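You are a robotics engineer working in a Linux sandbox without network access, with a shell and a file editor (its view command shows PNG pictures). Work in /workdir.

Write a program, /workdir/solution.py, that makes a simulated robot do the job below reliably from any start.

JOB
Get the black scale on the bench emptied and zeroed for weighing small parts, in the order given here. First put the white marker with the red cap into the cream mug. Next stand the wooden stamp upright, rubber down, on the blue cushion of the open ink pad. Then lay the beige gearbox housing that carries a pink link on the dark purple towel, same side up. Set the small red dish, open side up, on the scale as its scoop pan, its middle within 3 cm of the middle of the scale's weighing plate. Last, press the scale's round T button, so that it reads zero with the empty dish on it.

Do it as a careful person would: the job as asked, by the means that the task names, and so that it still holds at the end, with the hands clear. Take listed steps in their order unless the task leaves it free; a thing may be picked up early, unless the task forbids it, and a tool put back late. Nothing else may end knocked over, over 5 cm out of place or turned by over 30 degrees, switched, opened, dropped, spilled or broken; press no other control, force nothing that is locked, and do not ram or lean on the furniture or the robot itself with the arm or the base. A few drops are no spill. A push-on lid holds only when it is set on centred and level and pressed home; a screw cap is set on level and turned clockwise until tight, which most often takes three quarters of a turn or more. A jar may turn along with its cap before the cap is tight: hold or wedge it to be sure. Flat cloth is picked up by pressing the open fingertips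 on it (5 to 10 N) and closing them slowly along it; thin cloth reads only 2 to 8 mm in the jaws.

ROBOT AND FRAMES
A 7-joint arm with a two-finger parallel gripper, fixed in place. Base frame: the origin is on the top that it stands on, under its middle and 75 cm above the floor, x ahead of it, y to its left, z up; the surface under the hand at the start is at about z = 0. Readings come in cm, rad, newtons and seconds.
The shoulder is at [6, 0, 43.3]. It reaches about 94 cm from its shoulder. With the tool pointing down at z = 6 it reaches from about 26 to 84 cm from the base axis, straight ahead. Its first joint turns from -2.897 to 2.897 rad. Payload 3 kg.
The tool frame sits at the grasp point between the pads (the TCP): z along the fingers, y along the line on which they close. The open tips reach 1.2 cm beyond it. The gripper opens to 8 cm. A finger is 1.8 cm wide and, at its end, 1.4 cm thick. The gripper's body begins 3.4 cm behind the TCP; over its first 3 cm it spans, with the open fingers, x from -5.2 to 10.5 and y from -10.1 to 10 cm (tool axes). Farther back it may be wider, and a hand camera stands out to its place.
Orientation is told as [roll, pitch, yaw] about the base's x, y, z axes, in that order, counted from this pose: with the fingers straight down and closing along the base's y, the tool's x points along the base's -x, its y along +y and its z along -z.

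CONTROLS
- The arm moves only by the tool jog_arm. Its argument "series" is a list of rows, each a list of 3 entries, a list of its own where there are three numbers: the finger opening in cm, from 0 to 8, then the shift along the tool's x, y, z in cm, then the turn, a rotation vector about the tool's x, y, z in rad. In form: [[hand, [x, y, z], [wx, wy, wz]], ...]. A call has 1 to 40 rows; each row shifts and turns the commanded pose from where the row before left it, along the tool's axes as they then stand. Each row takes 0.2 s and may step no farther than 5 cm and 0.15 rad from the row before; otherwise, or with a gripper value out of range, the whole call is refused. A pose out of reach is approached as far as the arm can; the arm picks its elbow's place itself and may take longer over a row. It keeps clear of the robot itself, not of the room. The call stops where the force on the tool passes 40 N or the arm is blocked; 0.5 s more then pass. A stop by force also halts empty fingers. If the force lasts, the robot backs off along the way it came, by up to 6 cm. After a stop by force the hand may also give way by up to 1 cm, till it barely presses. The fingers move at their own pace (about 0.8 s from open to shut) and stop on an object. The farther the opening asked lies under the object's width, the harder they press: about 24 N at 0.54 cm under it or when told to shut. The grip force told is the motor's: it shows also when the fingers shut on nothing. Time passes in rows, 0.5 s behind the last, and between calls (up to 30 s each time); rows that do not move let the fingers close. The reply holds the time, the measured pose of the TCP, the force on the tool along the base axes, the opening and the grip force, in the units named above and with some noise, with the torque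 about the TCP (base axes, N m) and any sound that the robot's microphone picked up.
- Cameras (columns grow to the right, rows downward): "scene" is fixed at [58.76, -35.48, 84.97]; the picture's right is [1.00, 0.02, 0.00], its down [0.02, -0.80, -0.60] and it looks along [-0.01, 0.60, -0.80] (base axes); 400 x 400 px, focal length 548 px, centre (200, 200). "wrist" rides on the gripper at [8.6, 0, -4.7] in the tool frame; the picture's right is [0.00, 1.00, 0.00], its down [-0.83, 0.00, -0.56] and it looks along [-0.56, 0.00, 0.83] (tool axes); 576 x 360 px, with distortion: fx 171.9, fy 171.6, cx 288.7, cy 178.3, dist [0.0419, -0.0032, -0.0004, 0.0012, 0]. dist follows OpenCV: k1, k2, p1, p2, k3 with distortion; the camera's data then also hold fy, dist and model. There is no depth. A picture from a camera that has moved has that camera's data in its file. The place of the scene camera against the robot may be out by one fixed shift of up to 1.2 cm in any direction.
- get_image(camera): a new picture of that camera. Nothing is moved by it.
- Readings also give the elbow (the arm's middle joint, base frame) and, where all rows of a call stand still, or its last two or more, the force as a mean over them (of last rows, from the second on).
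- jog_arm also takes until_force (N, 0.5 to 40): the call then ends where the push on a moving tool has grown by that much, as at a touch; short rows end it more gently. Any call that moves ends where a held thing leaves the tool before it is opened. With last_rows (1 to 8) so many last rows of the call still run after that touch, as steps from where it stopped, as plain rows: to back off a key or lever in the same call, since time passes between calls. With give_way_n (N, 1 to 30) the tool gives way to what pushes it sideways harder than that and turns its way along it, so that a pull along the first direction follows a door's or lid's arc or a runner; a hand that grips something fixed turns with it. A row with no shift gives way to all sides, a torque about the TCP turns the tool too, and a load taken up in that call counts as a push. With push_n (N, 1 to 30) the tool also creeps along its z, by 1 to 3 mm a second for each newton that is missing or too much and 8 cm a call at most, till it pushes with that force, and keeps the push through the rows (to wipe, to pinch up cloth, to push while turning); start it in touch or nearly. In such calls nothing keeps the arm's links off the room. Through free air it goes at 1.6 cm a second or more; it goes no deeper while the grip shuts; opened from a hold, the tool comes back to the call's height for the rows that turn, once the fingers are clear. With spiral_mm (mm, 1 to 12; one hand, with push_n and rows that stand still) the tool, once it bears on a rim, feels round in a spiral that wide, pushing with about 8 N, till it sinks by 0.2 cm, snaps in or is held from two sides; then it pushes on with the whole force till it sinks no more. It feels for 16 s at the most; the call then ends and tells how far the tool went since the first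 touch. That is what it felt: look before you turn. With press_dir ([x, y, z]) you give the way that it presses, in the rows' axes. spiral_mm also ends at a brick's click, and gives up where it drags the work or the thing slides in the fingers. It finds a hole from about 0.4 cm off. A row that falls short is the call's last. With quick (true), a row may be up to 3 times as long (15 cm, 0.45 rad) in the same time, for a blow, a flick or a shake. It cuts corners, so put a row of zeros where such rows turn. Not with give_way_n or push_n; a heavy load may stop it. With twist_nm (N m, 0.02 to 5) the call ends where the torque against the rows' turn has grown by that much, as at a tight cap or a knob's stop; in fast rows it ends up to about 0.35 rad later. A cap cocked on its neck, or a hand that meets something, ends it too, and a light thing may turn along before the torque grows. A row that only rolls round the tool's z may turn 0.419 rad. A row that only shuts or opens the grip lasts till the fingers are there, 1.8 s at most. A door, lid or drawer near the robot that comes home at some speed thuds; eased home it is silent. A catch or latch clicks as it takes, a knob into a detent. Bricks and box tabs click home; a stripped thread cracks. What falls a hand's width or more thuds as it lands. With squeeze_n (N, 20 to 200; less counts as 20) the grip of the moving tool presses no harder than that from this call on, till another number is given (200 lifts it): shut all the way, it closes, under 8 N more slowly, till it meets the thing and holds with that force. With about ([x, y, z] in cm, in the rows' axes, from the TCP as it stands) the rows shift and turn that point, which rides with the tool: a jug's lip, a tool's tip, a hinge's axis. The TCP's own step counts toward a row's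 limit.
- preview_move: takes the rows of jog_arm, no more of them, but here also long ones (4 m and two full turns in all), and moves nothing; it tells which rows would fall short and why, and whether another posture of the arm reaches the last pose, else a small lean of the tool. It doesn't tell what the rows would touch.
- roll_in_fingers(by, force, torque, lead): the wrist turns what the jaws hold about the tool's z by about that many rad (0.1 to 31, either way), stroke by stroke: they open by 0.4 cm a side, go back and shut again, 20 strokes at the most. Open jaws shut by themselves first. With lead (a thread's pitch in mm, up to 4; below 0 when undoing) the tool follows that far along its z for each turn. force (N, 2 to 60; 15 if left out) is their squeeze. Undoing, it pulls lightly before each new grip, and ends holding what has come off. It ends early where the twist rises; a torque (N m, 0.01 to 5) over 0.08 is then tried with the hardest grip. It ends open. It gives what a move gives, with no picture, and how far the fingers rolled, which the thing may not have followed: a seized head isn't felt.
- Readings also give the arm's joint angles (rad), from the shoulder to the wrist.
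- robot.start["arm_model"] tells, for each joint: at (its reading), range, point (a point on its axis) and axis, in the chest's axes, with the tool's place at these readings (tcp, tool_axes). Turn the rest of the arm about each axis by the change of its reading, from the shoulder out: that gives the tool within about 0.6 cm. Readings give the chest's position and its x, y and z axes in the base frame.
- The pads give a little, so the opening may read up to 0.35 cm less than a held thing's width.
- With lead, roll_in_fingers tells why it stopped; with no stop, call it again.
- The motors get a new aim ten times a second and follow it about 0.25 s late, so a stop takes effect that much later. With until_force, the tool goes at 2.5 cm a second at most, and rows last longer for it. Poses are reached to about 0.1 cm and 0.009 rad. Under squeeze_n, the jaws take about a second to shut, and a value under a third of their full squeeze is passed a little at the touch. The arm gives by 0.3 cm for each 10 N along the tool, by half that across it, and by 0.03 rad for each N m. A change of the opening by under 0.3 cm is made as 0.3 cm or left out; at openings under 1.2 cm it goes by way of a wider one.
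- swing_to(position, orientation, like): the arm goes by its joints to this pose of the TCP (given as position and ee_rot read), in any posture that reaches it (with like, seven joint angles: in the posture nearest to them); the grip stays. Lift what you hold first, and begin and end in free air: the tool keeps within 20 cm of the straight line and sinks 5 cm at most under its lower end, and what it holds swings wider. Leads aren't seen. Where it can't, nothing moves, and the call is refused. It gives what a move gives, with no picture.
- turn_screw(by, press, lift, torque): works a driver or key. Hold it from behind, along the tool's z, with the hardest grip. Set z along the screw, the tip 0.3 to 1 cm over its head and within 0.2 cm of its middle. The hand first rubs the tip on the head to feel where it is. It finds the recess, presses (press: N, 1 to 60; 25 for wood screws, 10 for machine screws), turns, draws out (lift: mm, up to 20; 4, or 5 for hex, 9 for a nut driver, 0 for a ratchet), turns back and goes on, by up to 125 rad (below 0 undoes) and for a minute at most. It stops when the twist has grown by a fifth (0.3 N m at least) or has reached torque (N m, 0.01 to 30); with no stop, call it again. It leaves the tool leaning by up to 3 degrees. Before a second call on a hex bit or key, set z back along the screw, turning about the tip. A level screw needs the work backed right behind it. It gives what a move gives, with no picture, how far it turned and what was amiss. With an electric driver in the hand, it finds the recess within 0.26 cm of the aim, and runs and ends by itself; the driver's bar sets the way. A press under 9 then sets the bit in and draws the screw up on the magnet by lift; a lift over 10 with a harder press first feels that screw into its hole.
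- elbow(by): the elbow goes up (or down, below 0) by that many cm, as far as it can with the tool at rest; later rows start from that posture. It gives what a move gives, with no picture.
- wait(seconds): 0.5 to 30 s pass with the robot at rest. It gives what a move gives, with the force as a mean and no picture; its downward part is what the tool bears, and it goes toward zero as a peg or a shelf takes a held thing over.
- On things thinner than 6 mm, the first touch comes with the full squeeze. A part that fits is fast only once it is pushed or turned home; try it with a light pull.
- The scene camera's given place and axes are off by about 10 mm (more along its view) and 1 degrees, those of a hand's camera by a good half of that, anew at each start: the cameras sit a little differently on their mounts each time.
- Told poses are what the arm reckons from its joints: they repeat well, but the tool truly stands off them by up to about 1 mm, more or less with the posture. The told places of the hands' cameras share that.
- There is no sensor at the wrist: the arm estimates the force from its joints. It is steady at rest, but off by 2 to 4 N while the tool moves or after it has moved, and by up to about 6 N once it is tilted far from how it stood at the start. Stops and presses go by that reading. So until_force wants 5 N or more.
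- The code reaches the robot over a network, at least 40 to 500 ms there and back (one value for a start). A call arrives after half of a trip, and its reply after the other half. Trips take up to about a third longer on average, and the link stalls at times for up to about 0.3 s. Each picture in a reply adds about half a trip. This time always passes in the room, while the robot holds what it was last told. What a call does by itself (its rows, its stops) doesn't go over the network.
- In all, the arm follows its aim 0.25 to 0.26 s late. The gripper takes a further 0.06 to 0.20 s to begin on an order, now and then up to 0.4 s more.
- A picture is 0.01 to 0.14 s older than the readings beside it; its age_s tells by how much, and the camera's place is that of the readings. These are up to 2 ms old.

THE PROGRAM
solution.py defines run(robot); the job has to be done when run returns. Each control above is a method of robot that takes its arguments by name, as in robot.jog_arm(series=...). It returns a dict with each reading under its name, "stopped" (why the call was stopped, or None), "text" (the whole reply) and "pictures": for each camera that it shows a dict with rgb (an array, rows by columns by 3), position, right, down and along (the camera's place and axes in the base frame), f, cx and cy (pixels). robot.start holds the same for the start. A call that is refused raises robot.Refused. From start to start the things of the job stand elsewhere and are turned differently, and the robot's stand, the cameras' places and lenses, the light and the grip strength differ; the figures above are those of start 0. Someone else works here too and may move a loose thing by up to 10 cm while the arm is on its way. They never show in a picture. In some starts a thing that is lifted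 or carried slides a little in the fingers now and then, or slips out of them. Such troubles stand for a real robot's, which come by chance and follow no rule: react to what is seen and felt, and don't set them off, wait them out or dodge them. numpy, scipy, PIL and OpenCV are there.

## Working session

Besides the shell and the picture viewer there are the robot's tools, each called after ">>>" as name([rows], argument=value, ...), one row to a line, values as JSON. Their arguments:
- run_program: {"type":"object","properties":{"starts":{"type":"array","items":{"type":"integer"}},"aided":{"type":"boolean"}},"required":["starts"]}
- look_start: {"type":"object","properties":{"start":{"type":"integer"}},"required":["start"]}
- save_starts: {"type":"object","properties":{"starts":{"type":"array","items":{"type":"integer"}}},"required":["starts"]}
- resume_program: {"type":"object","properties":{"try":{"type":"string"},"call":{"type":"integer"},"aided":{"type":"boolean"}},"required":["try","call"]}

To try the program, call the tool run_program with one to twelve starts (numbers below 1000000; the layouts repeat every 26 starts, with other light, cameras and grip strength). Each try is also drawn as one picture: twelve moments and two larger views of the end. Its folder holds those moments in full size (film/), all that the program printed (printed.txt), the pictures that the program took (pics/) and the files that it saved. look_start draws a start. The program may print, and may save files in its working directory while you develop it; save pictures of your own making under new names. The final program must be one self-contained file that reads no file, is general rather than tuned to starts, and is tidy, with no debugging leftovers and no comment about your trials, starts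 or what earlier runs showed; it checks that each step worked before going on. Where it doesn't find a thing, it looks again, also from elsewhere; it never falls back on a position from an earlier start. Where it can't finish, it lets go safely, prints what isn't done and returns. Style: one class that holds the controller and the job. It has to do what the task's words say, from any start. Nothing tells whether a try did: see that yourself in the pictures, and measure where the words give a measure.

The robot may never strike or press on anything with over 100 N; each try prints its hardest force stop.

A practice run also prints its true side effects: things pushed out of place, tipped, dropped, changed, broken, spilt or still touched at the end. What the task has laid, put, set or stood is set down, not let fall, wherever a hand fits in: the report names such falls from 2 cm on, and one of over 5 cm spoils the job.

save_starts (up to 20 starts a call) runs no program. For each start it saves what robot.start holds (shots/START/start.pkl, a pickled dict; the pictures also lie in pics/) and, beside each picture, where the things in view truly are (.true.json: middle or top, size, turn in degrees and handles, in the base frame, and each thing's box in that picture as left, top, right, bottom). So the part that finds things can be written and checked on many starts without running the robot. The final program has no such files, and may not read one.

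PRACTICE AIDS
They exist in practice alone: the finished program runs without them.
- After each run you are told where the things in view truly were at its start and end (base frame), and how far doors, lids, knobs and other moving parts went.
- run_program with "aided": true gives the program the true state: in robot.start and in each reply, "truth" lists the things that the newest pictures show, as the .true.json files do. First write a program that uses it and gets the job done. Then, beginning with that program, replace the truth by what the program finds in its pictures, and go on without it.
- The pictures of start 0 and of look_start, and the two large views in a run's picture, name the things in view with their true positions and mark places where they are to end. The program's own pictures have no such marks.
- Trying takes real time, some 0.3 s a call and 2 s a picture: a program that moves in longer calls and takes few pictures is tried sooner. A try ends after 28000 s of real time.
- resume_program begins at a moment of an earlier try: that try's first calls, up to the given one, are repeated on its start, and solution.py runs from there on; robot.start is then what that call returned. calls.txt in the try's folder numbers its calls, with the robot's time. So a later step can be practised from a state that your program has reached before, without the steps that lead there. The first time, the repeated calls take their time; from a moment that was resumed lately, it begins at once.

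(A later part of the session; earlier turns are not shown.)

```bash
cd /workdir && cat src/p3_vision.py src/p4_find.py
```

```text
    # ------------------------------------------------------------------ pictures

    def picture(self, camera="wrist"):
        for view in sum(self.sightings.values(), []):
            view.maps.clear()
        return self.make_view(camera, self.robot.get_image(camera=camera)["pictures"][camera])

    def make_view(self, camera, data):
        """A picture with its camera's pose, the robot's state, and its colours against the bench's grey."""
        axes = Rotation.from_matrix(np.array([data["right"], data["down"], data["along"]]).T).as_matrix()
        view = SimpleNamespace(camera=camera, rgb=np.asarray(data["rgb"]), told=pose(data["position"], axes),
                               focal=np.array([data["f"], data.get("fy", data["f"])]),
                               centre=np.array([data["cx"], data["cy"]]), dist=np.array(data.get("dist", np.zeros(5))),
                               tool=self.tool, hidden=self.robot_parts(camera))
        self.aim(view)
        image = cv2.resize(view.rgb.astype(np.float32), None, fx=ZOOM, fy=ZOOM, interpolation=cv2.INTER_LINEAR)
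        image = cv2.GaussianBlur(image, (0, 0), 0.5 * ZOOM)
        points = self.grid(SHOULDER, 95, 1.0, 0.0)
        near = np.linalg.norm(points - view.pose[:3, 3], axis=-1) < 2.2 * view.pose[2, 3]
        usable = near & self.in_reach(points) & (points[..., 0] > 0) & (self.sample(view, view.free, points) > 0.9)
        greys, known, level = self.sample(view, image, points)[usable], self.bench_greys[camera], 0.0
        if len(greys) > 300:
            light = greys.min(1)
            low, high = np.percentile(light, [65, 93])
            known.append(np.median(greys[(light >= low) & (light <= high)], axis=0))
            level = known[-1][1]
        grey = np.median(sorted(known, key=min)[-5:], axis=0) if known else np.full(3, 170, np.float32)
        view.image = image / (grey * max(level / grey[1], 0.75)).astype(np.float32)
        return view

    def robot_parts(self, camera):
        """The corners of the convex parts of the robot that may stand in a camera's way."""
        parts = self.fingers(self.state["gripper_width"])
        parts += [block((1.0, 2.2), (-10, 10), (-4.5, -3.4))] if camera == "wrist" else HAND
        corners = [apply(self.tool, part.points) for part in parts]
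        if camera == "scene":
            joints = [(*SHOULDER, 10.0), *self.forward(self.joints[None])[2][0, 1:]]
            ball = solid([(-7.0, 3.5), (-3.5, 7.0), (3.5, 7.0), (7.0, 3.5)]).points
            corners += [STAND.points] + [np.vstack([ball + a, ball + b]) for a, b in zip(joints, joints[1:])]
        return corners

    def aim(self, view, hide_load=True):
        """Give a view its corrected camera pose and mask the pixels that the robot and its load hide."""
        view.pose, border = view.told, 2
        if view.camera == "wrist":
            view.pose, border = self.camera_offset @ view.told @ self.camera_mount, 4 if self.calibrated else 20
        free = np.ones(np.array(view.rgb.shape[:2]) * ZOOM, np.uint8)
        load = [apply(view.tool @ self.in_hand, part.points + 0.2 * np.sign(part.points - part.middle))
                for part in (SHAPES[self.held] if self.held and hide_load else [])]
        for points in view.hidden + load:
            if ((points - view.pose[:3, 3]) @ view.pose[:3, 2]).min() > 0.5:
                cv2.fillConvexPoly(free, cv2.convexHull(self.project(view, points).astype(np.int32)), 0)
        view.free = cv2.erode(free, np.ones((2 * border * ZOOM + 1,) * 2, np.uint8)).astype(np.float32)
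        view.maps = {}

    @staticmethod
    def project(view, points):
        """The pixels, in the enlarged picture, at which points show."""
        local = (points - view.pose[:3, 3]) @ view.pose[:3, :3]
        flat = local[..., :2] / np.maximum(local[..., 2:], 1e-3)
        square = (flat ** 2).sum(-1, keepdims=True)
        k1, k2, p1, p2 = view.dist[:4]
        inner = np.minimum(square, 5.0)
        bent = flat * (1 + k1 * inner + k2 * inner ** 2)
        bent += (2 * flat * (flat @ (p2, p1))[..., None] + square * (p2, p1)) * (square < 5.0)
        return (np.clip(bent, -9, 9) * view.focal + view.centre + 0.5) * ZOOM - 0.5

    def sample(self, view, image, points):
        """An enlarged picture's values at a grid of points; zero outside the picture."""
        pixels = self.project(view, points).astype(np.float32)
        return cv2.remap(image, pixels[..., 0], pixels[..., 1], cv2.INTER_LINEAR)

    @staticmethod
    def grid(middle, half, step, height):
        """A level grid of points, laid out like a map: columns along x, rows against y."""
        half_x, half_y = np.broadcast_to(half, 2)
        x, y = np.meshgrid(np.arange(-half_x, half_x, step), np.arange(half_y, -half_y, -step))
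        return np.stack([x + middle[0], y + middle[1], np.full_like(x, height)], -1)

    @staticmethod
    def in_reach(points):
        on_stand = (np.abs(points[..., :2] - STAND.middle[:2]) < STAND.half[:2]).all(-1)
        return (np.linalg.norm(points[..., :2] - SHOULDER, axis=-1) < 98) & ~on_stand & (points[..., 0] > -15)

    @staticmethod
    def evidence(view, colour):
        """For each pixel: up to 1 where it has the colour, down to -1 where not, 0 where the robot hides it."""
        if colour in view.maps:
            return view.maps[colour]
        red, green, blue = cv2.split(view.image)
        value = np.maximum(np.maximum(red, green), blue)
        chroma = value - np.minimum(np.minimum(red, green), blue)
        hue = np.degrees(np.arctan2(1.732 * (green - blue), 2 * red - green - blue))
        saturation = chroma / (value + 0.02)
        tinted = ramp(saturation, 0.2, 0.35) * ramp(chroma, 0.08, 0.16)

        def band(quantity, low, high, edge):
            return ramp(quantity, low - edge, low + edge) * ramp(quantity, high + edge, high - edge)

        member = {
            "black": lambda: ramp(value, 0.62, 0.42) * (1 - tinted),
            "red": lambda: band(hue, -6, 14, 3) * ramp(saturation, 0.4, 0.52) * ramp(chroma, 0.1, 0.3),
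            "pink": lambda: band(hue, -22, 8, 5) * ramp(saturation, 0.2, 0.35) * ramp(value, 0.6, 0.8),
            "purple": lambda: band(hue, -28, 10, 4) * band(saturation, 0.22, 0.5, 0.04) * ramp(value, 0.85, 0.75),
            "wood": lambda: band(hue, 19, 32.5, 2) * ramp(saturation, 0.22, 0.4) * ramp(chroma, 0.07, 0.2),
            "beige": lambda: band(hue, 31.5, 42, 2) * ramp(saturation, 0.16, 0.3) * ramp(chroma, 0.06, 0.18),
            "cream": lambda: band(hue, 35, 52, 3) * band(saturation, 0.165, 0.5, 0.035) * ramp(chroma, 0.03, 0.07),
            "white": lambda: ramp(red - blue, 0.02, 0.06) * ramp(saturation, 0.26, 0.18) * ramp(value, 0.45, 0.65),
            "green": lambda: band(hue, 50, 120, 5) * ramp(green - blue, 0.02, 0.05) * ramp(value, 0.35, 0.5),
            "blue": lambda: band(hue, -155, -122, 5) * ramp(saturation, 0.2, 0.4) * ramp(chroma, 0.12, 0.3),
        }[colour]()
        against = 1 - {"black": 1.0, "white": 0.0}.get(colour, 0.6) * tinted
        view.maps[colour] = ((member - (1 - member) * against) * view.free).astype(np.float32)
        return view.maps[colour]

    # ------------------------------------------------------------------ calibration

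    def calibrate(self, views, middle):
        """Correct the hand camera's mount so that rays to the same features meet; tells if enough of them do."""
        step, half, height = 0.12, 26, 2.0
        points = self.grid(middle, half, step, height)
        sift = cv2.SIFT_create(1200, contrastThreshold=0.02)
        features = []
        for view in views:
            grey = np.clip(self.sample(view, view.image.mean(2), points) * 180, 0, 255).astype(np.uint8)
            near = np.linalg.norm(points - view.pose[:3, 3], axis=-1) < 2 * (view.pose[2, 3] - height)
            mask = (near & (self.sample(view, view.free, points) > 0.99)).astype(np.uint8)
            keys, marks = sift.detectAndCompute(grey, cv2.erode(mask, np.ones((9, 9), np.uint8)))
            if len(keys) > 10:
                places = points[0, 0] + (np.array([(*key.pt, 0) for key in keys]) - 0.25) * (step, -step, 0)
                rays = (places - view.pose[:3, 3]) @ view.pose[:3, :3]
                features.append(SimpleNamespace(
                    told=view.told, places=places, rays=rays / np.linalg.norm(rays, axis=1, keepdims=True),
                    marks=marks / np.linalg.norm(marks, axis=1, keepdims=True),
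                    angles=np.radians([key.angle for key in keys])))
        pairs = []
        for a, b in combinations(features, 2):
            unlike = np.sqrt(np.maximum(0, 2 - 2 * a.marks @ b.marks.T))
            unlike[np.linalg.norm(a.places[:, None] - b.places, axis=2) > 4.5] = 2
            unlike[np.cos(a.angles[:, None] - b.angles) < 0.9] = 2
            best, ranked = unlike.argmin(1), np.sort(unlike, 1)
            sure = (ranked[:, 0] < np.minimum(0.5, 0.75 * ranked[:, 1])) & (unlike.argmin(0)[best] == range(len(best)))
            pairs.append((a.told, a.rays[sure], b.told, b.rays[best[sure]]))

        def misses(change):
            mount, result = pose(change[:3], change[3:]), [np.zeros(1)]
            for told_a, rays_a, told_b, rays_b in pairs:
                a, b = told_a @ mount, told_b @ mount
                normal = np.cross(rays_a @ a[:3, :3].T, rays_b @ b[:3, :3].T)
                span = np.linalg.norm(a[:3, 3] - middle) + np.linalg.norm(b[:3, 3] - middle)
                result.append(normal @ (b - a)[:3, 3] / np.linalg.norm(normal, axis=1) / span)
            return np.concatenate(result)

        def residuals(change, tolerance):
            miss = misses(change) / tolerance
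            return np.r_[np.sign(miss) * np.sqrt(np.log1p(miss ** 2)), change / usual]

        change, usual = np.zeros(6), np.repeat([0.6, 0.012], 3)
        for tolerance in (0.01, 0.003, 0.001):
            change = least_squares(residuals, change, x_scale=usual, args=(tolerance,)).x
        offset = np.mean([view.told[:3, 3] - apply(view.tool, CAMERA_IN_TOOL) for view in views], axis=0)
        self.camera_offset, self.camera_mount = pose(-offset), pose(change[:3], change[3:])
        self.calibrated = (np.abs(misses(change)) < 0.002).sum() >= 50
        for view in views:
            self.aim(view)
        return self.calibrated

    # ------------------------------------------------------------------ fitting shapes

    @staticmethod
    def descend(cost, start, size):
        simplex = np.vstack([start, start + size * np.eye(len(start))])
        options = {"initial_simplex": simplex, "xatol": size / 15, "fatol": np.inf, "maxfev": 50 * len(start)}
        return minimize(cost, start, method="Nelder-Mead", options=options).x

    def silhouette(self, view, parts, place, border=0):
        """The window of the picture in which some parts of a thing show, and their mask in it."""
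        pixels = self.project(view, apply(place, np.vstack([part.points for part in parts])))
        size = view.free.shape[::-1]
        low = np.clip(pixels.min(0).astype(int) - border - 1, 0, size)
        high = np.clip(pixels.max(0).astype(int) + border + 2, 0, size)
        mask = np.zeros((high - low)[::-1], np.uint8)
        if mask.size:
            pixels = np.rint((pixels - low) * 16).astype(np.int32)
            for corners in np.split(pixels, np.cumsum([len(part.points) for part in parts])[:-1]):
                cv2.fillConvexPoly(mask, cv2.convexHull(corners), 1, shift=4)
        return np.s_[low[1]:high[1], low[0]:high[0]], mask

    @staticmethod
    def by_colour(name):
        colours = dict.fromkeys(part.colour for part in SHAPES[name] if part.colour)
        return [(colour, [part for part in SHAPES[name] if part.colour == colour]) for colour in colours]

    def overlap(self, name, place, views):
        """The evidence for a thing's colours, summed over its outline in the pictures."""
        total = 0.0
        for view, (colour, parts) in product(views, self.by_colour(name)):
            window, mask = self.silhouette(view, parts, place)
            if mask.size:
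                total += cv2.mean(self.evidence(view, colour)[window], mask)[0] * cv2.countNonZero(mask)
        return total

    def quality(self, name, place, views, in_view=0.35):
        """How much of its outline a thing's colours fill, less how much they spill over; None if it is out of view."""
        results = []
        for view in views:
            pixels_per_cm = ZOOM * view.focal[0] / np.linalg.norm(place[:3, 3] - view.pose[:3, 3])
            inner, outer = int(0.15 * pixels_per_cm) + 2, int(0.9 * pixels_per_cm) + 4
            fills = []
            for colour, parts in self.by_colour(name):
                window, mask = self.silhouette(view, parts, place, outer)
                corners = self.project(view, apply(place, parts[0].points)).astype(np.float32)
                free = view.free[window] > 0
                if mask[free].sum() <= in_view * max(mask.sum(), cv2.contourArea(cv2.convexHull(corners))):
                    break
                seen = self.evidence(view, colour)[window]
                outside = cv2.distanceTransform(1 - mask, cv2.DIST_L2, 3)
                around = seen[free & (outside > inner) & (outside <= outer)]
                spill = (around > 0.3).mean() if around.size and colour not in ("white", "purple") else 0.0
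                inside = seen[free & (mask > 0)]
                fills.append(min((inside > -0.05).mean(), 2.5 * (inside > 0).mean()) - spill)
            if fills:
                results.append(np.mean(fills))
        return float(np.mean(results)) if results else None

    def fit(self, name, place, views, freedoms=(0, 1, 5), frame=None, sizes=(0.8, 0.25)):
        """Move a thing along some freedoms of a frame (shifts 0 to 2, turns 3 to 5) till it fits the pictures best."""
        if frame is None:
            frame = pose(apply(place, SHAPES[name][0].middle))
        inner = np.linalg.inv(frame) @ place

        def moved(amounts):
            change = np.zeros(6)
            change[list(freedoms)] = amounts
            return frame @ pose(change[:3], change[3:] / 5) @ inner

        amounts = np.zeros(len(freedoms))
        for size in sizes:
            amounts = self.descend(lambda trial: -self.overlap(name, moved(trial), views), amounts, size)
        return moved(amounts)

    def support(self, name, point):
        """The height of the known top under a point."""
        for other, half, height in (("scale", (11.0, 8.5), SCALE_TOP), ("pad", (5.5, 3.6), CUSHION_TOP),
                                    ("towel", (11.0, 11.0), TOWEL_TOP)):
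            if other in self.things and name in TARGETS:
                if (np.abs(apply(np.linalg.inv(self.things[other]), point)[:2]) < half).all():
                    return height
        return 0.0

    def seeds(self, name, views, middle, radius, count):
        """The spots within a radius of the middle that stand out most in a thing's main colour."""
        main, step = SHAPES[name][0], 0.4
        height = apply(RESTS[name][0], main.middle)[2] + self.support(name, (*middle[:2], 0))
        points = self.grid(middle, radius + 8, step, height)
        colour = sum(self.sample(view, np.maximum(self.evidence(view, main.colour), 0), points) for view in views)
        colour /= np.maximum(1, sum(self.sample(view, view.free, points) for view in views))
        width = 0.7 * np.sqrt(np.prod(np.sort(main.half)[1:])) / step
        contrast = cv2.GaussianBlur(colour, (0, 0), width) - cv2.GaussianBlur(colour, (0, 0), 2 * width)
        peaks = (contrast == cv2.dilate(contrast, np.ones((7, 7)))) & (contrast > 0.04) & self.in_reach(points)
        peaks &= np.linalg.norm(points[..., :2] - middle[:2], axis=-1) < radius
        spots = list(points[peaks][np.argsort(-contrast[peaks])[:count]])
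        return spots or [np.array([*middle[:2], height])]

    def search(self, name, views, middle=SHOULDER, radius=98, count=6):
        """The poses, best first and each with its quality, in which a resting thing fits the pictures."""
        main, found = SHAPES[name][0], []

        def laid(rest, spot, angle, anchor=main.middle):
            place = yawed(angle) @ rest
            place[:2, 3] += (spot - apply(place, anchor))[:2]
            place[2, 3] += self.support(name, place[:3, 3])
            return place

        def score(place):
            return self.overlap(name, place, views)

        for spot, rest in product(self.seeds(name, views, middle, radius, count), RESTS[name]):
            trials = [laid(rest, spot, angle) for angle in (0.0, 1.05, 2.1)]
            if rest is not RESTS[name][0]:
                trials = [laid(rest, spot, angle, part.middle)
                          for angle, part in product(np.arange(16) * np.pi / 8, SHAPES[name])]
            place = max((self.fit(name, trial, views, sizes=(1.5,)) for trial in sorted(trials, key=score)[-3:]),
                        key=score)
            spot, start = apply(place, main.middle), rotation_vector(place @ np.linalg.inv(rest))[2]
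            place = max((laid(rest, spot, start + angle) for angle in np.arange(48) * np.pi / 24), key=score)
            place = self.fit(name, place, views, sizes=(0.6, 0.2))
            if self.in_reach(place[:3, 3]):
                found.append((self.quality(name, place, views) or 0.0, place))
        return sorted(found, key=lambda item: -item[0])

    def propped(self, name, place, views):
        """The pose that fits the pictures best if a thing lies askew, as over an edge, rather than level."""
        points = np.vstack([skin(part, 0.8) for part in SHAPES[name]])
        for freedoms in ((0, 1, 2, 3, 4) if name == "marker" else range(6),) * 2:
            place = self.fit(name, place, views, freedoms, place @ pose(points.mean(0)), (0.7, 0.3))
            lift = max(self.support(name, point) - point[2] for point in apply(place, points))
            place = self.fit(name, above(place, lift if lift > -0.6 else 0.0), views, sizes=(0.3,))
        return place

    def marked(self, name, place, views):
        """The pose turned so that the thing's mark lies on its +x side; None if it lacks that mark."""
        if name not in MARKS:
            return place
        colour, middle, half, least = MARKS[name]
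        patch = self.grid(middle, half, 0.2, middle[2])

        def share(trial):
            return max((self.sample(view, self.evidence(view, colour), apply(trial, patch)) > 0.2).mean()
                       for view in views)

        best = max(place, place @ yawed(np.pi), key=share)
        return best if share(best) >= least else None

    # ------------------------------------------------------------------ finding things

    def look(self, spot, spin=None, tilt=0.0, span=26.0):
        """Take a picture of a spot from about span cm, with the wrist's spin and outward tilt near those asked."""
        azimuth = np.arctan2(*(spot[:2] - SHOULDER)[::-1])
        spin = np.clip(self.heading(self.tool)[1], -1.2, 2.9) if spin is None else spin
        sight = CAMERA_IN_TOOL + span * np.array([-0.37, 0.45 if self.held else 0.0, 0.93])
        tools = np.array([pose(spot, (0, 0, azimuth)) @ pitched(-tilt - change) @ yawed(spin) @ DOWN @ pose(-sight)
                          for change in sorted(np.arange(-0.8, 0.81, 0.1), key=abs)])
        tools[:, 2, 3] += self.headroom(tools, self.floor)
        usable = (self.solve(tools)[1] > 0.2) & (np.linalg.norm(tools[:, :2, 3] - SHOULDER, axis=1) > 32)
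        if usable.any():
            self.travel(tools[usable][0], exact=False)
        return self.picture()

    def second_look(self, spot):
        """Take a picture of a spot with the wrist a quarter turn from where it is."""
        spin = self.heading(self.tool)[1]
        return self.look(spot, spin - 1.5 if spin > 0.8 else spin + 1.5)

    def likes(self, name, views, *where):
        """Spots where single pictures show something like a thing: the best fits, and those with its mark, first."""
        found = [(quality + (self.marked(name, place, [view]) is not None), apply(place, SHAPES[name][0].middle))
                 for view in views for quality, place in self.search(name, [view], *where) if quality > FAIR_FIT]
        return [spot for _, spot in sorted(found, key=lambda like: -like[0])]

    def spots(self, name):
        """Where to look for a thing: where it was, where the scene camera shows its like, then all over the bench."""
        if name in self.things:
            yield self.things[name][:3, 3] * (1, 1, 0)
        yield from self.likes(name, [self.picture("scene"), self.first_scene])
        for radius, azimuths in ((72, np.arange(-1.2, 1.3, 0.4)), (42, np.arange(1.9, -1.6, -0.55))):
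            yield from (self.from_polar(azimuth, radius, 0, 0, 0, 0)[:3, 3] for azimuth in azimuths)

    def recognise(self, name, views, spot, radius):
        """Note a thing's pose if the pictures show it well within a radius of a spot; tells if they do."""
        for quality, place in self.search(name, views, spot, radius, 4):
            if name in self.handled and quality > 0.25 and len(views) > 1:
                askew = self.propped(name, place, views)
                if self.overlap(name, askew, views) > 1.06 * abs(self.overlap(name, place, views)):
                    quality, place = self.quality(name, askew, views) or 0.0, askew
            expected = name in self.things and gap(self.things[name], place)[0] < 25
            least = GOOD_FIT if expected else SURE_FITS.get(name, GOOD_FIT)
            place = self.marked(name, place, views) if quality > least else None
            if place is not None:
                self.things[name], self.sightings[name] = place, views[-3:] if name in (*TARGETS, "towel") else []
                return True
        return False

    def locate(self, name):
        """Find a thing with the hand camera, from two sides."""
        visited = []
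        for spot in self.spots(name):
            if all(np.linalg.norm((spot - other)[:2]) > 6 for other in visited):
                visited.append(spot)
                view = self.look(spot)
                if any(self.inspect(name, like, view) for like in self.likes(name, [view], spot, 22, 4)[:2]):
                    return
        raise LookupError(f"the {name} was not found")

    def inspect(self, name, spot, view):
        """Whether more pictures confirm the thing at a spot. The first ones also calibrate the camera."""
        if self.calibrated:
            second = self.second_look(spot)
            return (self.recognise(name, [view, second], spot, 6)
                    or self.recognise(name, [second, self.second_look(spot)], spot, 6))
        views = [self.look(spot + shift, spin, tilt, span) for shift, spin, tilt, span in (
            ((0, 5, 0), 0.0, 0.1, 30), ((-5, 0, 0), 1.5, 0.4, 24), ((3, -5, 0), 1.57, -0.1, 32),
            ((0, 0, 0), 3.0, 0.45, 23), ((-3, 3, 0), 3.0, 0.0, 28))]
        if not (self.calibrate(views, spot) and self.recognise(name, views, spot, 8)):
            self.calibrated = False
        for other in TARGETS if self.calibrated else ():
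            self.recognise(other, views, spot, 20)
        return self.calibrated

    def still_there(self, name, view):
        """Whether a new picture shows a thing where it was; if so, it refines the pose of a thing to be taken."""
        old = self.things[name]
        if name not in TARGETS:
            return (self.quality(name, old, [view], in_view=0.02) or 0.0) > 0.55
        new = self.fit(name, old, [view])
        if np.any(np.array(gap(old, new)) > (1.0, 0.2)) or (self.quality(name, new, [view]) or 0.0) < FAIR_FIT:
            return False
        self.sightings[name] = [*self.sightings[name][-2:], view]
        self.things[name] = self.fit(name, old, self.sightings[name], sizes=(0.4, 0.2))
        return True

    def others_moved(self, name, view):
        """Whether a picture shows that things next to this one were moved; it notes their new poses."""
        moved = False
        for other in set(self.sightings) - {name, "towel"}:
            old = self.things[other]
            quality = self.quality(other, old, [view]) if gap(old, self.things[name])[0] < 25 else None
            if quality is not None and quality < FAIR_FIT and self.recognise(other, [view], old[:3, 3], 13):
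                moved = True
        return moved
```

```bash
cd /workdir && cat src/p5_job.py src/p6_steps.py
```

```text
    # ------------------------------------------------------------------ choosing grasps and goals

    @staticmethod
    def grasps(name):
        """The ways to take a thing: the tool's pose in its frame, the opening, the width held and a cost."""
        found = []

        def add(frame, tilt, flip, opening, width, cost):
            tool = frame @ pitched(-tilt) @ yawed(flip) @ DOWN
            found.append(SimpleNamespace(index=len(found), tool=tool, opening=opening, width=width, cost=cost))

        def tip_depth(tilt):
            return 1.2 * np.cos(tilt) + 0.95 * abs(np.sin(tilt))

        half_turns, tilts = (0.0, np.pi), (0.0, -0.3, 0.3, -0.6, 0.6)
        if name == "marker":
            for end, reach, tilt, flip, opening in product(half_turns, (3.9, 4.6), (0.2, 0.4, 0.6, 0.78), half_turns,
                                                           (2.5, 3.4)):
                frame = pitched(-np.pi / 2) @ yawed(end) @ pose((-reach, 0, tip_depth(tilt) - 0.78))
                add(frame, tilt, flip, opening, 1.9, 0.15 * (flip == 0) + 0.5 * (opening < 3) + 0.1 * (reach > 4))
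            for reach, tilt, flip in product((-5.5, -2.5, 0.0, 2.5, 5.5), tilts, half_turns):
                add(pitched(-np.pi / 2) @ pose((reach, 0, tip_depth(tilt) - 0.78)), tilt, flip, 2.8, 1.9, 4.0)
        elif name == "stamp":
            knob_tilts = (0.0, 0.25, 0.5, 0.68, 0.84, 1.13, 1.2, 1.57)
            for angle, tilt, flip in product(np.arange(24) * np.pi / 12, knob_tilts, half_turns):
                frame = pose((0, 0, KNOB_HEIGHT), (0, 0, angle)) @ pose((-0.3 * np.sin(tilt) ** 2, 0, 0))
                add(frame, tilt, flip, 5.5, 3.0, 0.0)
            for side, tilt, flip in product(half_turns, tilts, half_turns):
                lying = yawed(side) @ pose((0, tip_depth(tilt) - 0.9, 1.05), (-np.pi / 2, 0, 0))
                add(lying @ yawed(np.pi / 2), tilt, flip, 8.0, 6.2, 1.0)
                for end in (-2.2, 2.2):
                    add(lying @ pose((end, 0, 0)), tilt, flip, 4.0, 2.0, 2.0)
        elif name == "housing":
            for tilt, flip in product(tilts, half_turns):
                add(pose((-1.0, 0, 0.7 + tip_depth(tilt))), tilt, flip, 8.0, 5.15, abs(tilt))
        else:
            for tilt, flip in product(tilts, half_turns):
                height = 0.85 + tip_depth(tilt)
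                add(pose((0, 0, height)), tilt, flip, 8.0, 6.9, abs(tilt))
                for quarter, wall in enumerate((3.33, 4.83, 3.33, 4.83)):
                    frame = yawed(quarter * np.pi / 2) @ pose((0, wall, height), (-0.11, 0, 0))
                    add(frame, tilt, flip, 2.8, 0.25, 0.6 + abs(tilt))
        return found

    def goals(self, name):
        """The poses in which a thing may end, and their costs."""
        target, angles, found = self.things[TARGETS[name]], np.arange(24) * np.pi / 12, []
        if name == "marker":
            for angle, (lean, height), end in product(angles, ((0.1, 0.5), (0.3, 0.5), (0.25, 1.5)), (0.0, np.pi)):
                foot = target @ yawed(angle) @ pose((-4.3 * np.tan(lean), 0, MUG_FLOOR + height), (0, lean, 0))
                found.append((foot @ pose((0, 0, MARKER_HALF), (end, 0, 0)), lean + 2 * height))
        elif name == "stamp":
            for angle, end, shift in product((0.0, -0.15, 0.15, -0.3, 0.3), (0.0, np.pi), (0.0, -0.9, 0.9)):
                found.append((target @ pose((shift, 0, CUSHION_TOP), (0, 0, angle + end)), 2 * abs(angle) + abs(shift)))
        elif name == "housing":
            found = self.flat_spots(angles)
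        else:
            found = [(target @ pose(PLATE, (0, 0, angle)), 0.2 * abs(np.sin(2 * angle))) for angle in angles]
        return np.array([place for place, _ in found]), np.array([cost for _, cost in found])

    def waysides(self, name):
        """Free poses on the scale's plate from which a thing can be taken anew, and their costs."""
        points, found = np.vstack([skin(part, 1.0) for part in SHAPES[name]]), []
        for x, y, angle, rest in product((-7.5, -4, 0), (-4, 0, 4), np.arange(12) * np.pi / 6, RESTS[name][:2]):
            place = self.things["scale"] @ pose((x, y, SCALE_TOP), (0, 0, angle)) @ rest
            spread = apply(place, points)
            on_plate = distance(self.things["scale"], SHAPES["scale"][0], spread * (1, 1, 0) + (0, 0, 1.7)).max() < 0
            room = min(distance(*part, spread + (0, 0, 0.5)).min() for part in self.obstacles(name, "scale"))
            if on_plate and room > 1.0:
                outward = place[:2, 2] @ (place[:2, 3] - SHOULDER) / np.linalg.norm(place[:2, 3] - SHOULDER)
                found.append((place, 15 * (place[2, 2] < 0.9) + 4 * outward + 2 * ramp(room, 6, 1)))
        return np.array([place for place, _ in found]).reshape(-1, 4, 4), np.array([cost for _, cost in found])

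    def flat_spots(self, angles):
        """For each heading of the housing, the smoothest spot near the towel's middle, and its cost."""
        middle, step = self.things["towel"][:3, 3], 0.25
        points, roughness = self.grid(middle, 15, step, TOWEL_TOP), []
        for view in self.sightings["towel"]:
            shade = cv2.GaussianBlur(np.log(self.sample(view, view.image.mean(2), points) + 0.05), (0, 0), 0.4 / step)
            slope = np.minimum(np.hypot(*np.gradient(shade, step)), 0.4)
            slope[self.sample(view, self.evidence(view, "purple"), points) < -0.3] = 0.6
            roughness.append(np.where(self.sample(view, view.free, points) > 0.9, slope, 0.2))
        roughness = np.maximum(np.mean(roughness, 0) - 0.07, 0)
        footprint = self.grid((0.25, -0.25), (6.5, 3.25), 0.5, 0)

        def cost(place):
            x, y, _ = np.rint((apply(place, footprint) - points[0, 0]).T / step).astype(int)
            return 80 * roughness[-y, x].mean() + 0.02 * np.sum((place[:3, 3] - middle)[:2] ** 2)

        shifts = [(x, y, TOWEL_TOP + 0.7) for x, y in product(np.arange(-5, 5.1), repeat=2) if np.hypot(x, y) <= 5]
        places = [min((pose(middle + shift, (0, 0, angle)) for shift in shifts), key=cost) for angle in angles]
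        return [(place, cost(place)) for place in places]

    def plan(self, name, place, grasps, costs, goals):
        """Of some grasps on a thing at a place, with their costs: the best and its best goal, or None."""
        holds = np.array([grasp.tool for grasp in grasps])[:, None]
        ends = goals[0] @ holds
        totals = costs[:, None] + goals[1] + 0.08 * np.abs(self.heading(ends)[1] - self.heading(place @ holds)[1])
        totals[np.isfinite(totals)] += self.strain(ends[np.isfinite(totals)])
        best, least = None, np.inf
        for index in np.argsort(totals.min(1, initial=np.inf)):
            left = np.flatnonzero(totals[index] < least)
            if len(left):
                total = totals[index, left] + self.crowding(ends[index, left], grasps[index].opening, name)
                if total.min() < least:
                    best, least = (grasps[index], goals[0][left[total.argmin()]]), total.min()
        return best

    def best_grasp(self, name, goals):
        """The grasp with which a thing is best both taken and brought to one of the goals, with that goal, or None."""
        grasps = self.grasps(name)
        tools = np.array([self.things[name] @ grasp.tool for grasp in grasps])
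        costs = np.array([grasp.cost + self.setbacks.get((name, grasp.index), 0.0) for grasp in grasps])
        costs += np.where(np.abs(tools[:, 2, 1]) < 0.35, self.strain(tools) + 5 * tools[:, 2, 1] ** 2, np.inf)
        for opening in {grasp.opening for grasp in grasps}:
            same = np.isfinite(costs) & [grasp.opening == opening for grasp in grasps]
            costs[same] += self.crowding(tools[same], opening, name)
        return self.plan(name, self.things[name], grasps, costs, goals)

    # ------------------------------------------------------------------ picking and placing

    def pick(self, name, grasp):
        """Take a thing with a grasp, watching it while the hand comes down."""
        self.grasp = grasp
        self.opening = self.grasp.opening
        self.setbacks[name, self.grasp.index] = self.setbacks.get((name, self.grasp.index), 0.0) + 0.3
        self.travel(self.raised(self.things[name] @ self.grasp.tool, HAND_FLOOR))
        for _ in range(2):
            view = self.picture()
            if not self.still_there(name, view) or self.others_moved(name, view):
                self.sightings.pop(name)
                raise RuntimeError(f"the {name} or a thing beside it was moved")
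            hover = self.raised(self.things[name] @ self.grasp.tool)
            self.move([hover], 2.0)
        self.settle(hover)
        self.picked_at = self.things[name]
        self.sightings.pop(name)
        self.handled.add(name)
        if self.lower(self.picked_at @ self.grasp.tool) > 0.4:
            raise RuntimeError(f"the fingers met something on their way down to the {name}")
        self.grip(0.0)
        if abs(self.state["gripper_width"] - self.grasp.width + 0.1) > 0.6:
            raise RuntimeError(f"the fingers did not close on the {name}")
        self.held, self.in_hand, self.load_bias = name, np.linalg.inv(self.grasp.tool), pose()
        view = self.picture()
        self.load_bias = np.linalg.inv(view.tool @ self.in_hand) @ self.seen_load(view)
        self.move([above(self.tool, 1.6)], 0.8)

    def border_match(self, view, place):
        """How well the borders of the marker's two red ends, at a pose, match a picture."""
        along = np.r_[np.arange(-7.4, -5.3, 0.05), np.arange(0.95, 2.95, 0.05), np.arange(5.8, 7.6, 0.05)]
        eye = apply(np.linalg.inv(place), view.pose[:3, 3])
        around = np.arctan2(eye[1], eye[0]) + np.linspace(-0.8, 0.8, 5)[:, None]
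        points = np.stack(np.broadcast_arrays(0.92 * np.cos(around), 0.92 * np.sin(around), along), -1)
        red = np.median(self.sample(view, self.evidence(view, "red"), apply(place, points)), 0) > 0
        return 0.05 * red @ np.where((np.abs(along) < 6.7) & ((along < -5.95) | (along > 1.95)), 1, -1)

    def seen_load(self, view):
        """The pose in which the load shows in a picture, as it may have swung or sunk between the pads."""
        name = self.held
        seen = expected = view.tool @ self.in_hand @ self.load_bias
        self.aim(view, hide_load=False)
        if name == "marker":
            grip = pose((0, 0, self.grasp.tool[2, 3]))
            trials = [expected @ grip @ pitched(turn) @ np.linalg.inv(grip) for turn in np.arange(-0.48, 0.49, 0.015)]
            seen = max(trials, key=lambda trial: self.border_match(view, trial) - 1.2 * gap(expected, trial)[1])
        elif name != "stamp":
            trial = self.fit(name, expected, [view], (2, 4), view.tool, (0.6, 0.2))
            if np.all(np.array(gap(expected, trial)) < (2.5, 0.5)) and (self.quality(name, trial, [view]) or 0) > 0.55:
                seen = trial
        self.aim(view)
        return seen

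    def check_load(self, view):
        """Correct the load's pose in the fingers by how it differs from its first picture; tells if it has slid."""
        in_hand = np.linalg.inv(view.tool) @ self.seen_load(view) @ np.linalg.inv(self.load_bias)
        slid = np.any(np.array(gap(self.in_hand, in_hand)) > (0.35, 0.05))
        if slid:
            self.in_hand = in_hand
        return slid

    def put(self, name, target, goals):
        """Carry the held thing to the best of some goals, see that their target is still there, and set it down."""
        for _ in range(3):
            hold = SimpleNamespace(tool=np.linalg.inv(self.in_hand), opening=self.grasp.opening)
            found = self.plan(name, self.tool @ self.in_hand, [hold], np.zeros(1), goals)
            if found is None:
                self.put_back()
                raise RuntimeError(f"the {name} can't be brought to its place as it is held")
            hover = self.raised(found[1] @ hold.tool, self.floor)
            self.travel(hover)
            view = self.picture()
            slid = self.check_load(view)
            if not self.still_there(target, view) and not self.still_there(target, self.glance(target, hover)):
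                self.sightings.pop(target)
                raise RuntimeError(f"the {target} is not where it was")
            if not slid:
                break
        self.set_down(found[1], 2.8 if name == "housing" else 1.5)

    def glance(self, name, hover):
        """Take a picture of a thing from beside the load, and return to a tool pose."""
        view = self.look(apply(self.things[name], SHAPES[name][0].middle), span=20)
        self.travel(hover)
        return view

    def set_down(self, place, slack):
        """Lower the held thing to a pose and let go once it rests there, or by at most slack cm higher."""
        tool = place @ np.linalg.inv(self.in_hand)
        hover = self.raised(tool)
        self.move([hover], 1.5)
        self.settle(hover)
        if self.lower(above(tool, -0.3)) > slack + 0.3:
            raise RuntimeError(f"the {self.held} met something on its way down")
        self.let_go()

    def let_go(self):
        """Open the fingers a little and lift them clear."""
        if self.held:
            self.things[self.held], self.held = self.tool @ self.in_hand, None
        if self.grasp:
            self.grip(min(self.grasp.width + 1.4, 8.0))
        self.move([above(self.tool, 4.0)], 1.0)
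        self.move([self.raised(self.tool, HAND_FLOOR)], 3.0)
        self.opening = 8.0

    def put_back(self):
        """Return the held thing to where it was taken."""
        self.in_hand = np.linalg.inv(self.grasp.tool)
        self.travel(self.raised(self.picked_at @ self.grasp.tool, self.floor))
        self.set_down(self.picked_at, 2.0)

    def in_place(self, name):
        """Whether the hand camera shows a thing where it is to end."""
        target = self.things[TARGETS[name]]
        if name == "marker":
            return self.marker_in_mug()
        self.locate(name)
        local = np.linalg.inv(target) @ self.things[name]
        if name == "stamp":
            return local[2, 2] > 0.9 and (np.abs(apply(local, SHAPES[name][-1].points)[:, :2]) < (4.9, 3.0)).all()
        if name == "housing":
            self.recognise("towel", self.sightings[name], target[:3, 3], 14)
            return np.linalg.norm((self.things[name] - self.things["towel"])[:2, 3]) < 7.5
        return np.linalg.norm(local[:2, 3] - PLATE[:2]) < 1.8

    def marker_in_mug(self):
        """Whether two pictures agree that one of the marker's red ends stands over the mug's rim."""
        self.things["stowed marker"] = mug = self.things["mug"]
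        spot = apply(mug, (0, 0, 8.0))
        views = [self.look(spot, span=20), self.second_look(spot)]
        points = np.vstack([self.grid(spot, 5.5, 0.2, height) for height in np.arange(10.5, 14.1, 0.3)])
        if (np.min([self.sample(view, self.evidence(view, "red"), points) for view in views], 0) > 0.5).sum() > 30:
            del self.things["marker"]
            return True
        del self.things["stowed marker"]
        return False

    def advance(self, name):
        """Take a thing to its place or, failing that, to where it can be taken better; tells if it is the former."""
        target = TARGETS[name]
        for other in ("scale", "mug", "pad", "dish", target, name):
            if other not in self.sightings and other != self.held:
                self.locate(other)
        if self.held:
            self.put(name, target, self.goals(name))
            return True
        for support, choices in ((target, self.goals), ("scale", self.waysides)):
            goals = choices(name)
            found = self.best_grasp(name, goals)
            if found:
                self.pick(name, found[0])
                self.put(name, support, goals)
                return choices == self.goals
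        self.sightings.pop(name)
        raise RuntimeError(f"there is no way to take the {name}")

    def transfer(self, name):
        """Bring a thing to its place, starting anew after each mishap."""
        for _ in range(TRIES):
            try:
                if self.advance(name):
                    if self.in_place(name):
                        self.sightings.pop(name, None)
                        return
                    print(f"The {name} did not come to rest in its place.")
            except RuntimeError as mishap:
                print(f"Starting anew, since {mishap}.")
                if not self.held and self.opening == 0:
                    self.let_go()
                    if name == "marker" and gap(self.things[name], self.things["mug"])[0] < 22 and self.marker_in_mug():
                        return
        raise LookupError(f"the {name} could not be brought to its place")

    # ------------------------------------------------------------------ zeroing the scale

    def press_button(self, force):
        """Press the T button with the shut fingers."""
        tools = np.array([self.things["scale"] @ pose(BUTTON, (0, 0, angle)) @ DOWN @ pose((0, 0, -1.2))
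                          for angle in np.arange(8) * np.pi / 4])
        outward = tools[:, :3, 0] @ self.things["scale"][:3, 0]
        costs = self.strain(tools) + self.crowding(tools, 0.0, "scale") + outward
        self.opening = 0.0
        self.travel(self.raised(tools[costs.argmin()], HAND_FLOOR))
        if not self.still_there("scale", self.picture()):
            self.sightings.pop("scale")
            raise RuntimeError("the scale was moved")
        hover = above(tools[costs.argmin()], 2.0)
        self.move([hover], 2.0, until_force=10.0)
        self.settle(hover)
        self.lower(above(hover, -2.55), force)
        self.move([hover], 1.0)

    def reads_zero(self):
        """Whether the display shows "0 g": a tall hollow ring, then a small one with a tail, and nothing more."""
        display, step = self.things["scale"] @ pose(DISPLAY, (0, 0, np.pi / 2)), 0.05
        x, y = self.grid((0, 0), (2.3, 0.8), step, 0)[..., :2].transpose(2, 0, 1)
        strokes = [np.exp(-((np.hypot((x - middle[0]) / half[0], (y - middle[1]) / half[1]) - 1) / 0.4) ** 2)
                   for middle, half in (((-1.0, 0.1), (0.38, 0.62)), ((0.85, -0.05), (0.42, 0.45)))]
        strokes.append(np.exp(-((x - 1.25) / 0.17) ** 2) * (y < 0.4))
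        template = np.max(strokes, 0).astype(np.float32)
        self.opening = 8.0
        for tilt in (0.0, 0.35):
            view = self.look(display[:3, 3], tilt=tilt, span=20)
            grey = self.sample(view, view.image.mean(2), apply(display, self.grid((0, 0), (2.8, 1.3), step, 0)))
            ink = cv2.morphologyEx(grey, cv2.MORPH_BLACKHAT, np.ones((25, 25), np.uint8))
            if cv2.matchTemplate(ink, template, cv2.TM_CCOEFF_NORMED).max() > 0.78:
                return True
        return False

    def tare(self):
        """Zero the scale with the dish on it."""
        for force in (7.0, 10.0, 14.0, 14.0):
            try:
                if "scale" not in self.sightings:
                    self.locate("scale")
                self.press_button(force)
                if self.reads_zero():
                    return
            except RuntimeError as mishap:
                print(f"Starting anew, since {mishap}.")
        raise LookupError("the scale does not read zero")

    # ------------------------------------------------------------------ the job

    def run(self):
        left = ["marker into the mug", "stamp onto the ink pad", "housing onto the towel", "dish onto the scale",
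                "zeroing the scale"]
        try:
            self.first_scene = self.make_view("scene", self.robot.start["pictures"]["scene"])
            for name in TARGETS:
                self.transfer(name)
                left.pop(0)
            self.tare()
            print("Done: the scale is emptied and reads zero with the dish on it.")
        except Exception as failure:
            print(f"Stopped, since {failure}. Not done: {', '.join(left)}.")
            self.give_up()

    def give_up(self):
        """Set down what the hand holds, and lift the hand clear."""
        with suppress(RuntimeError, self.robot.Refused):
            if self.held:
                self.put_back()
        with suppress(RuntimeError, self.robot.Refused):
            if self.held:
                self.travel(self.from_polar(self.to_polar(self.tool)[0], 50.0, self.tool[2, 3], 0.0, 0.0, 0.0))
                self.lower(above(self.tool, 1.5 - self.tool[2, 3]))
            self.let_go()


def run(robot):
    ScaleJob(robot).run()
```

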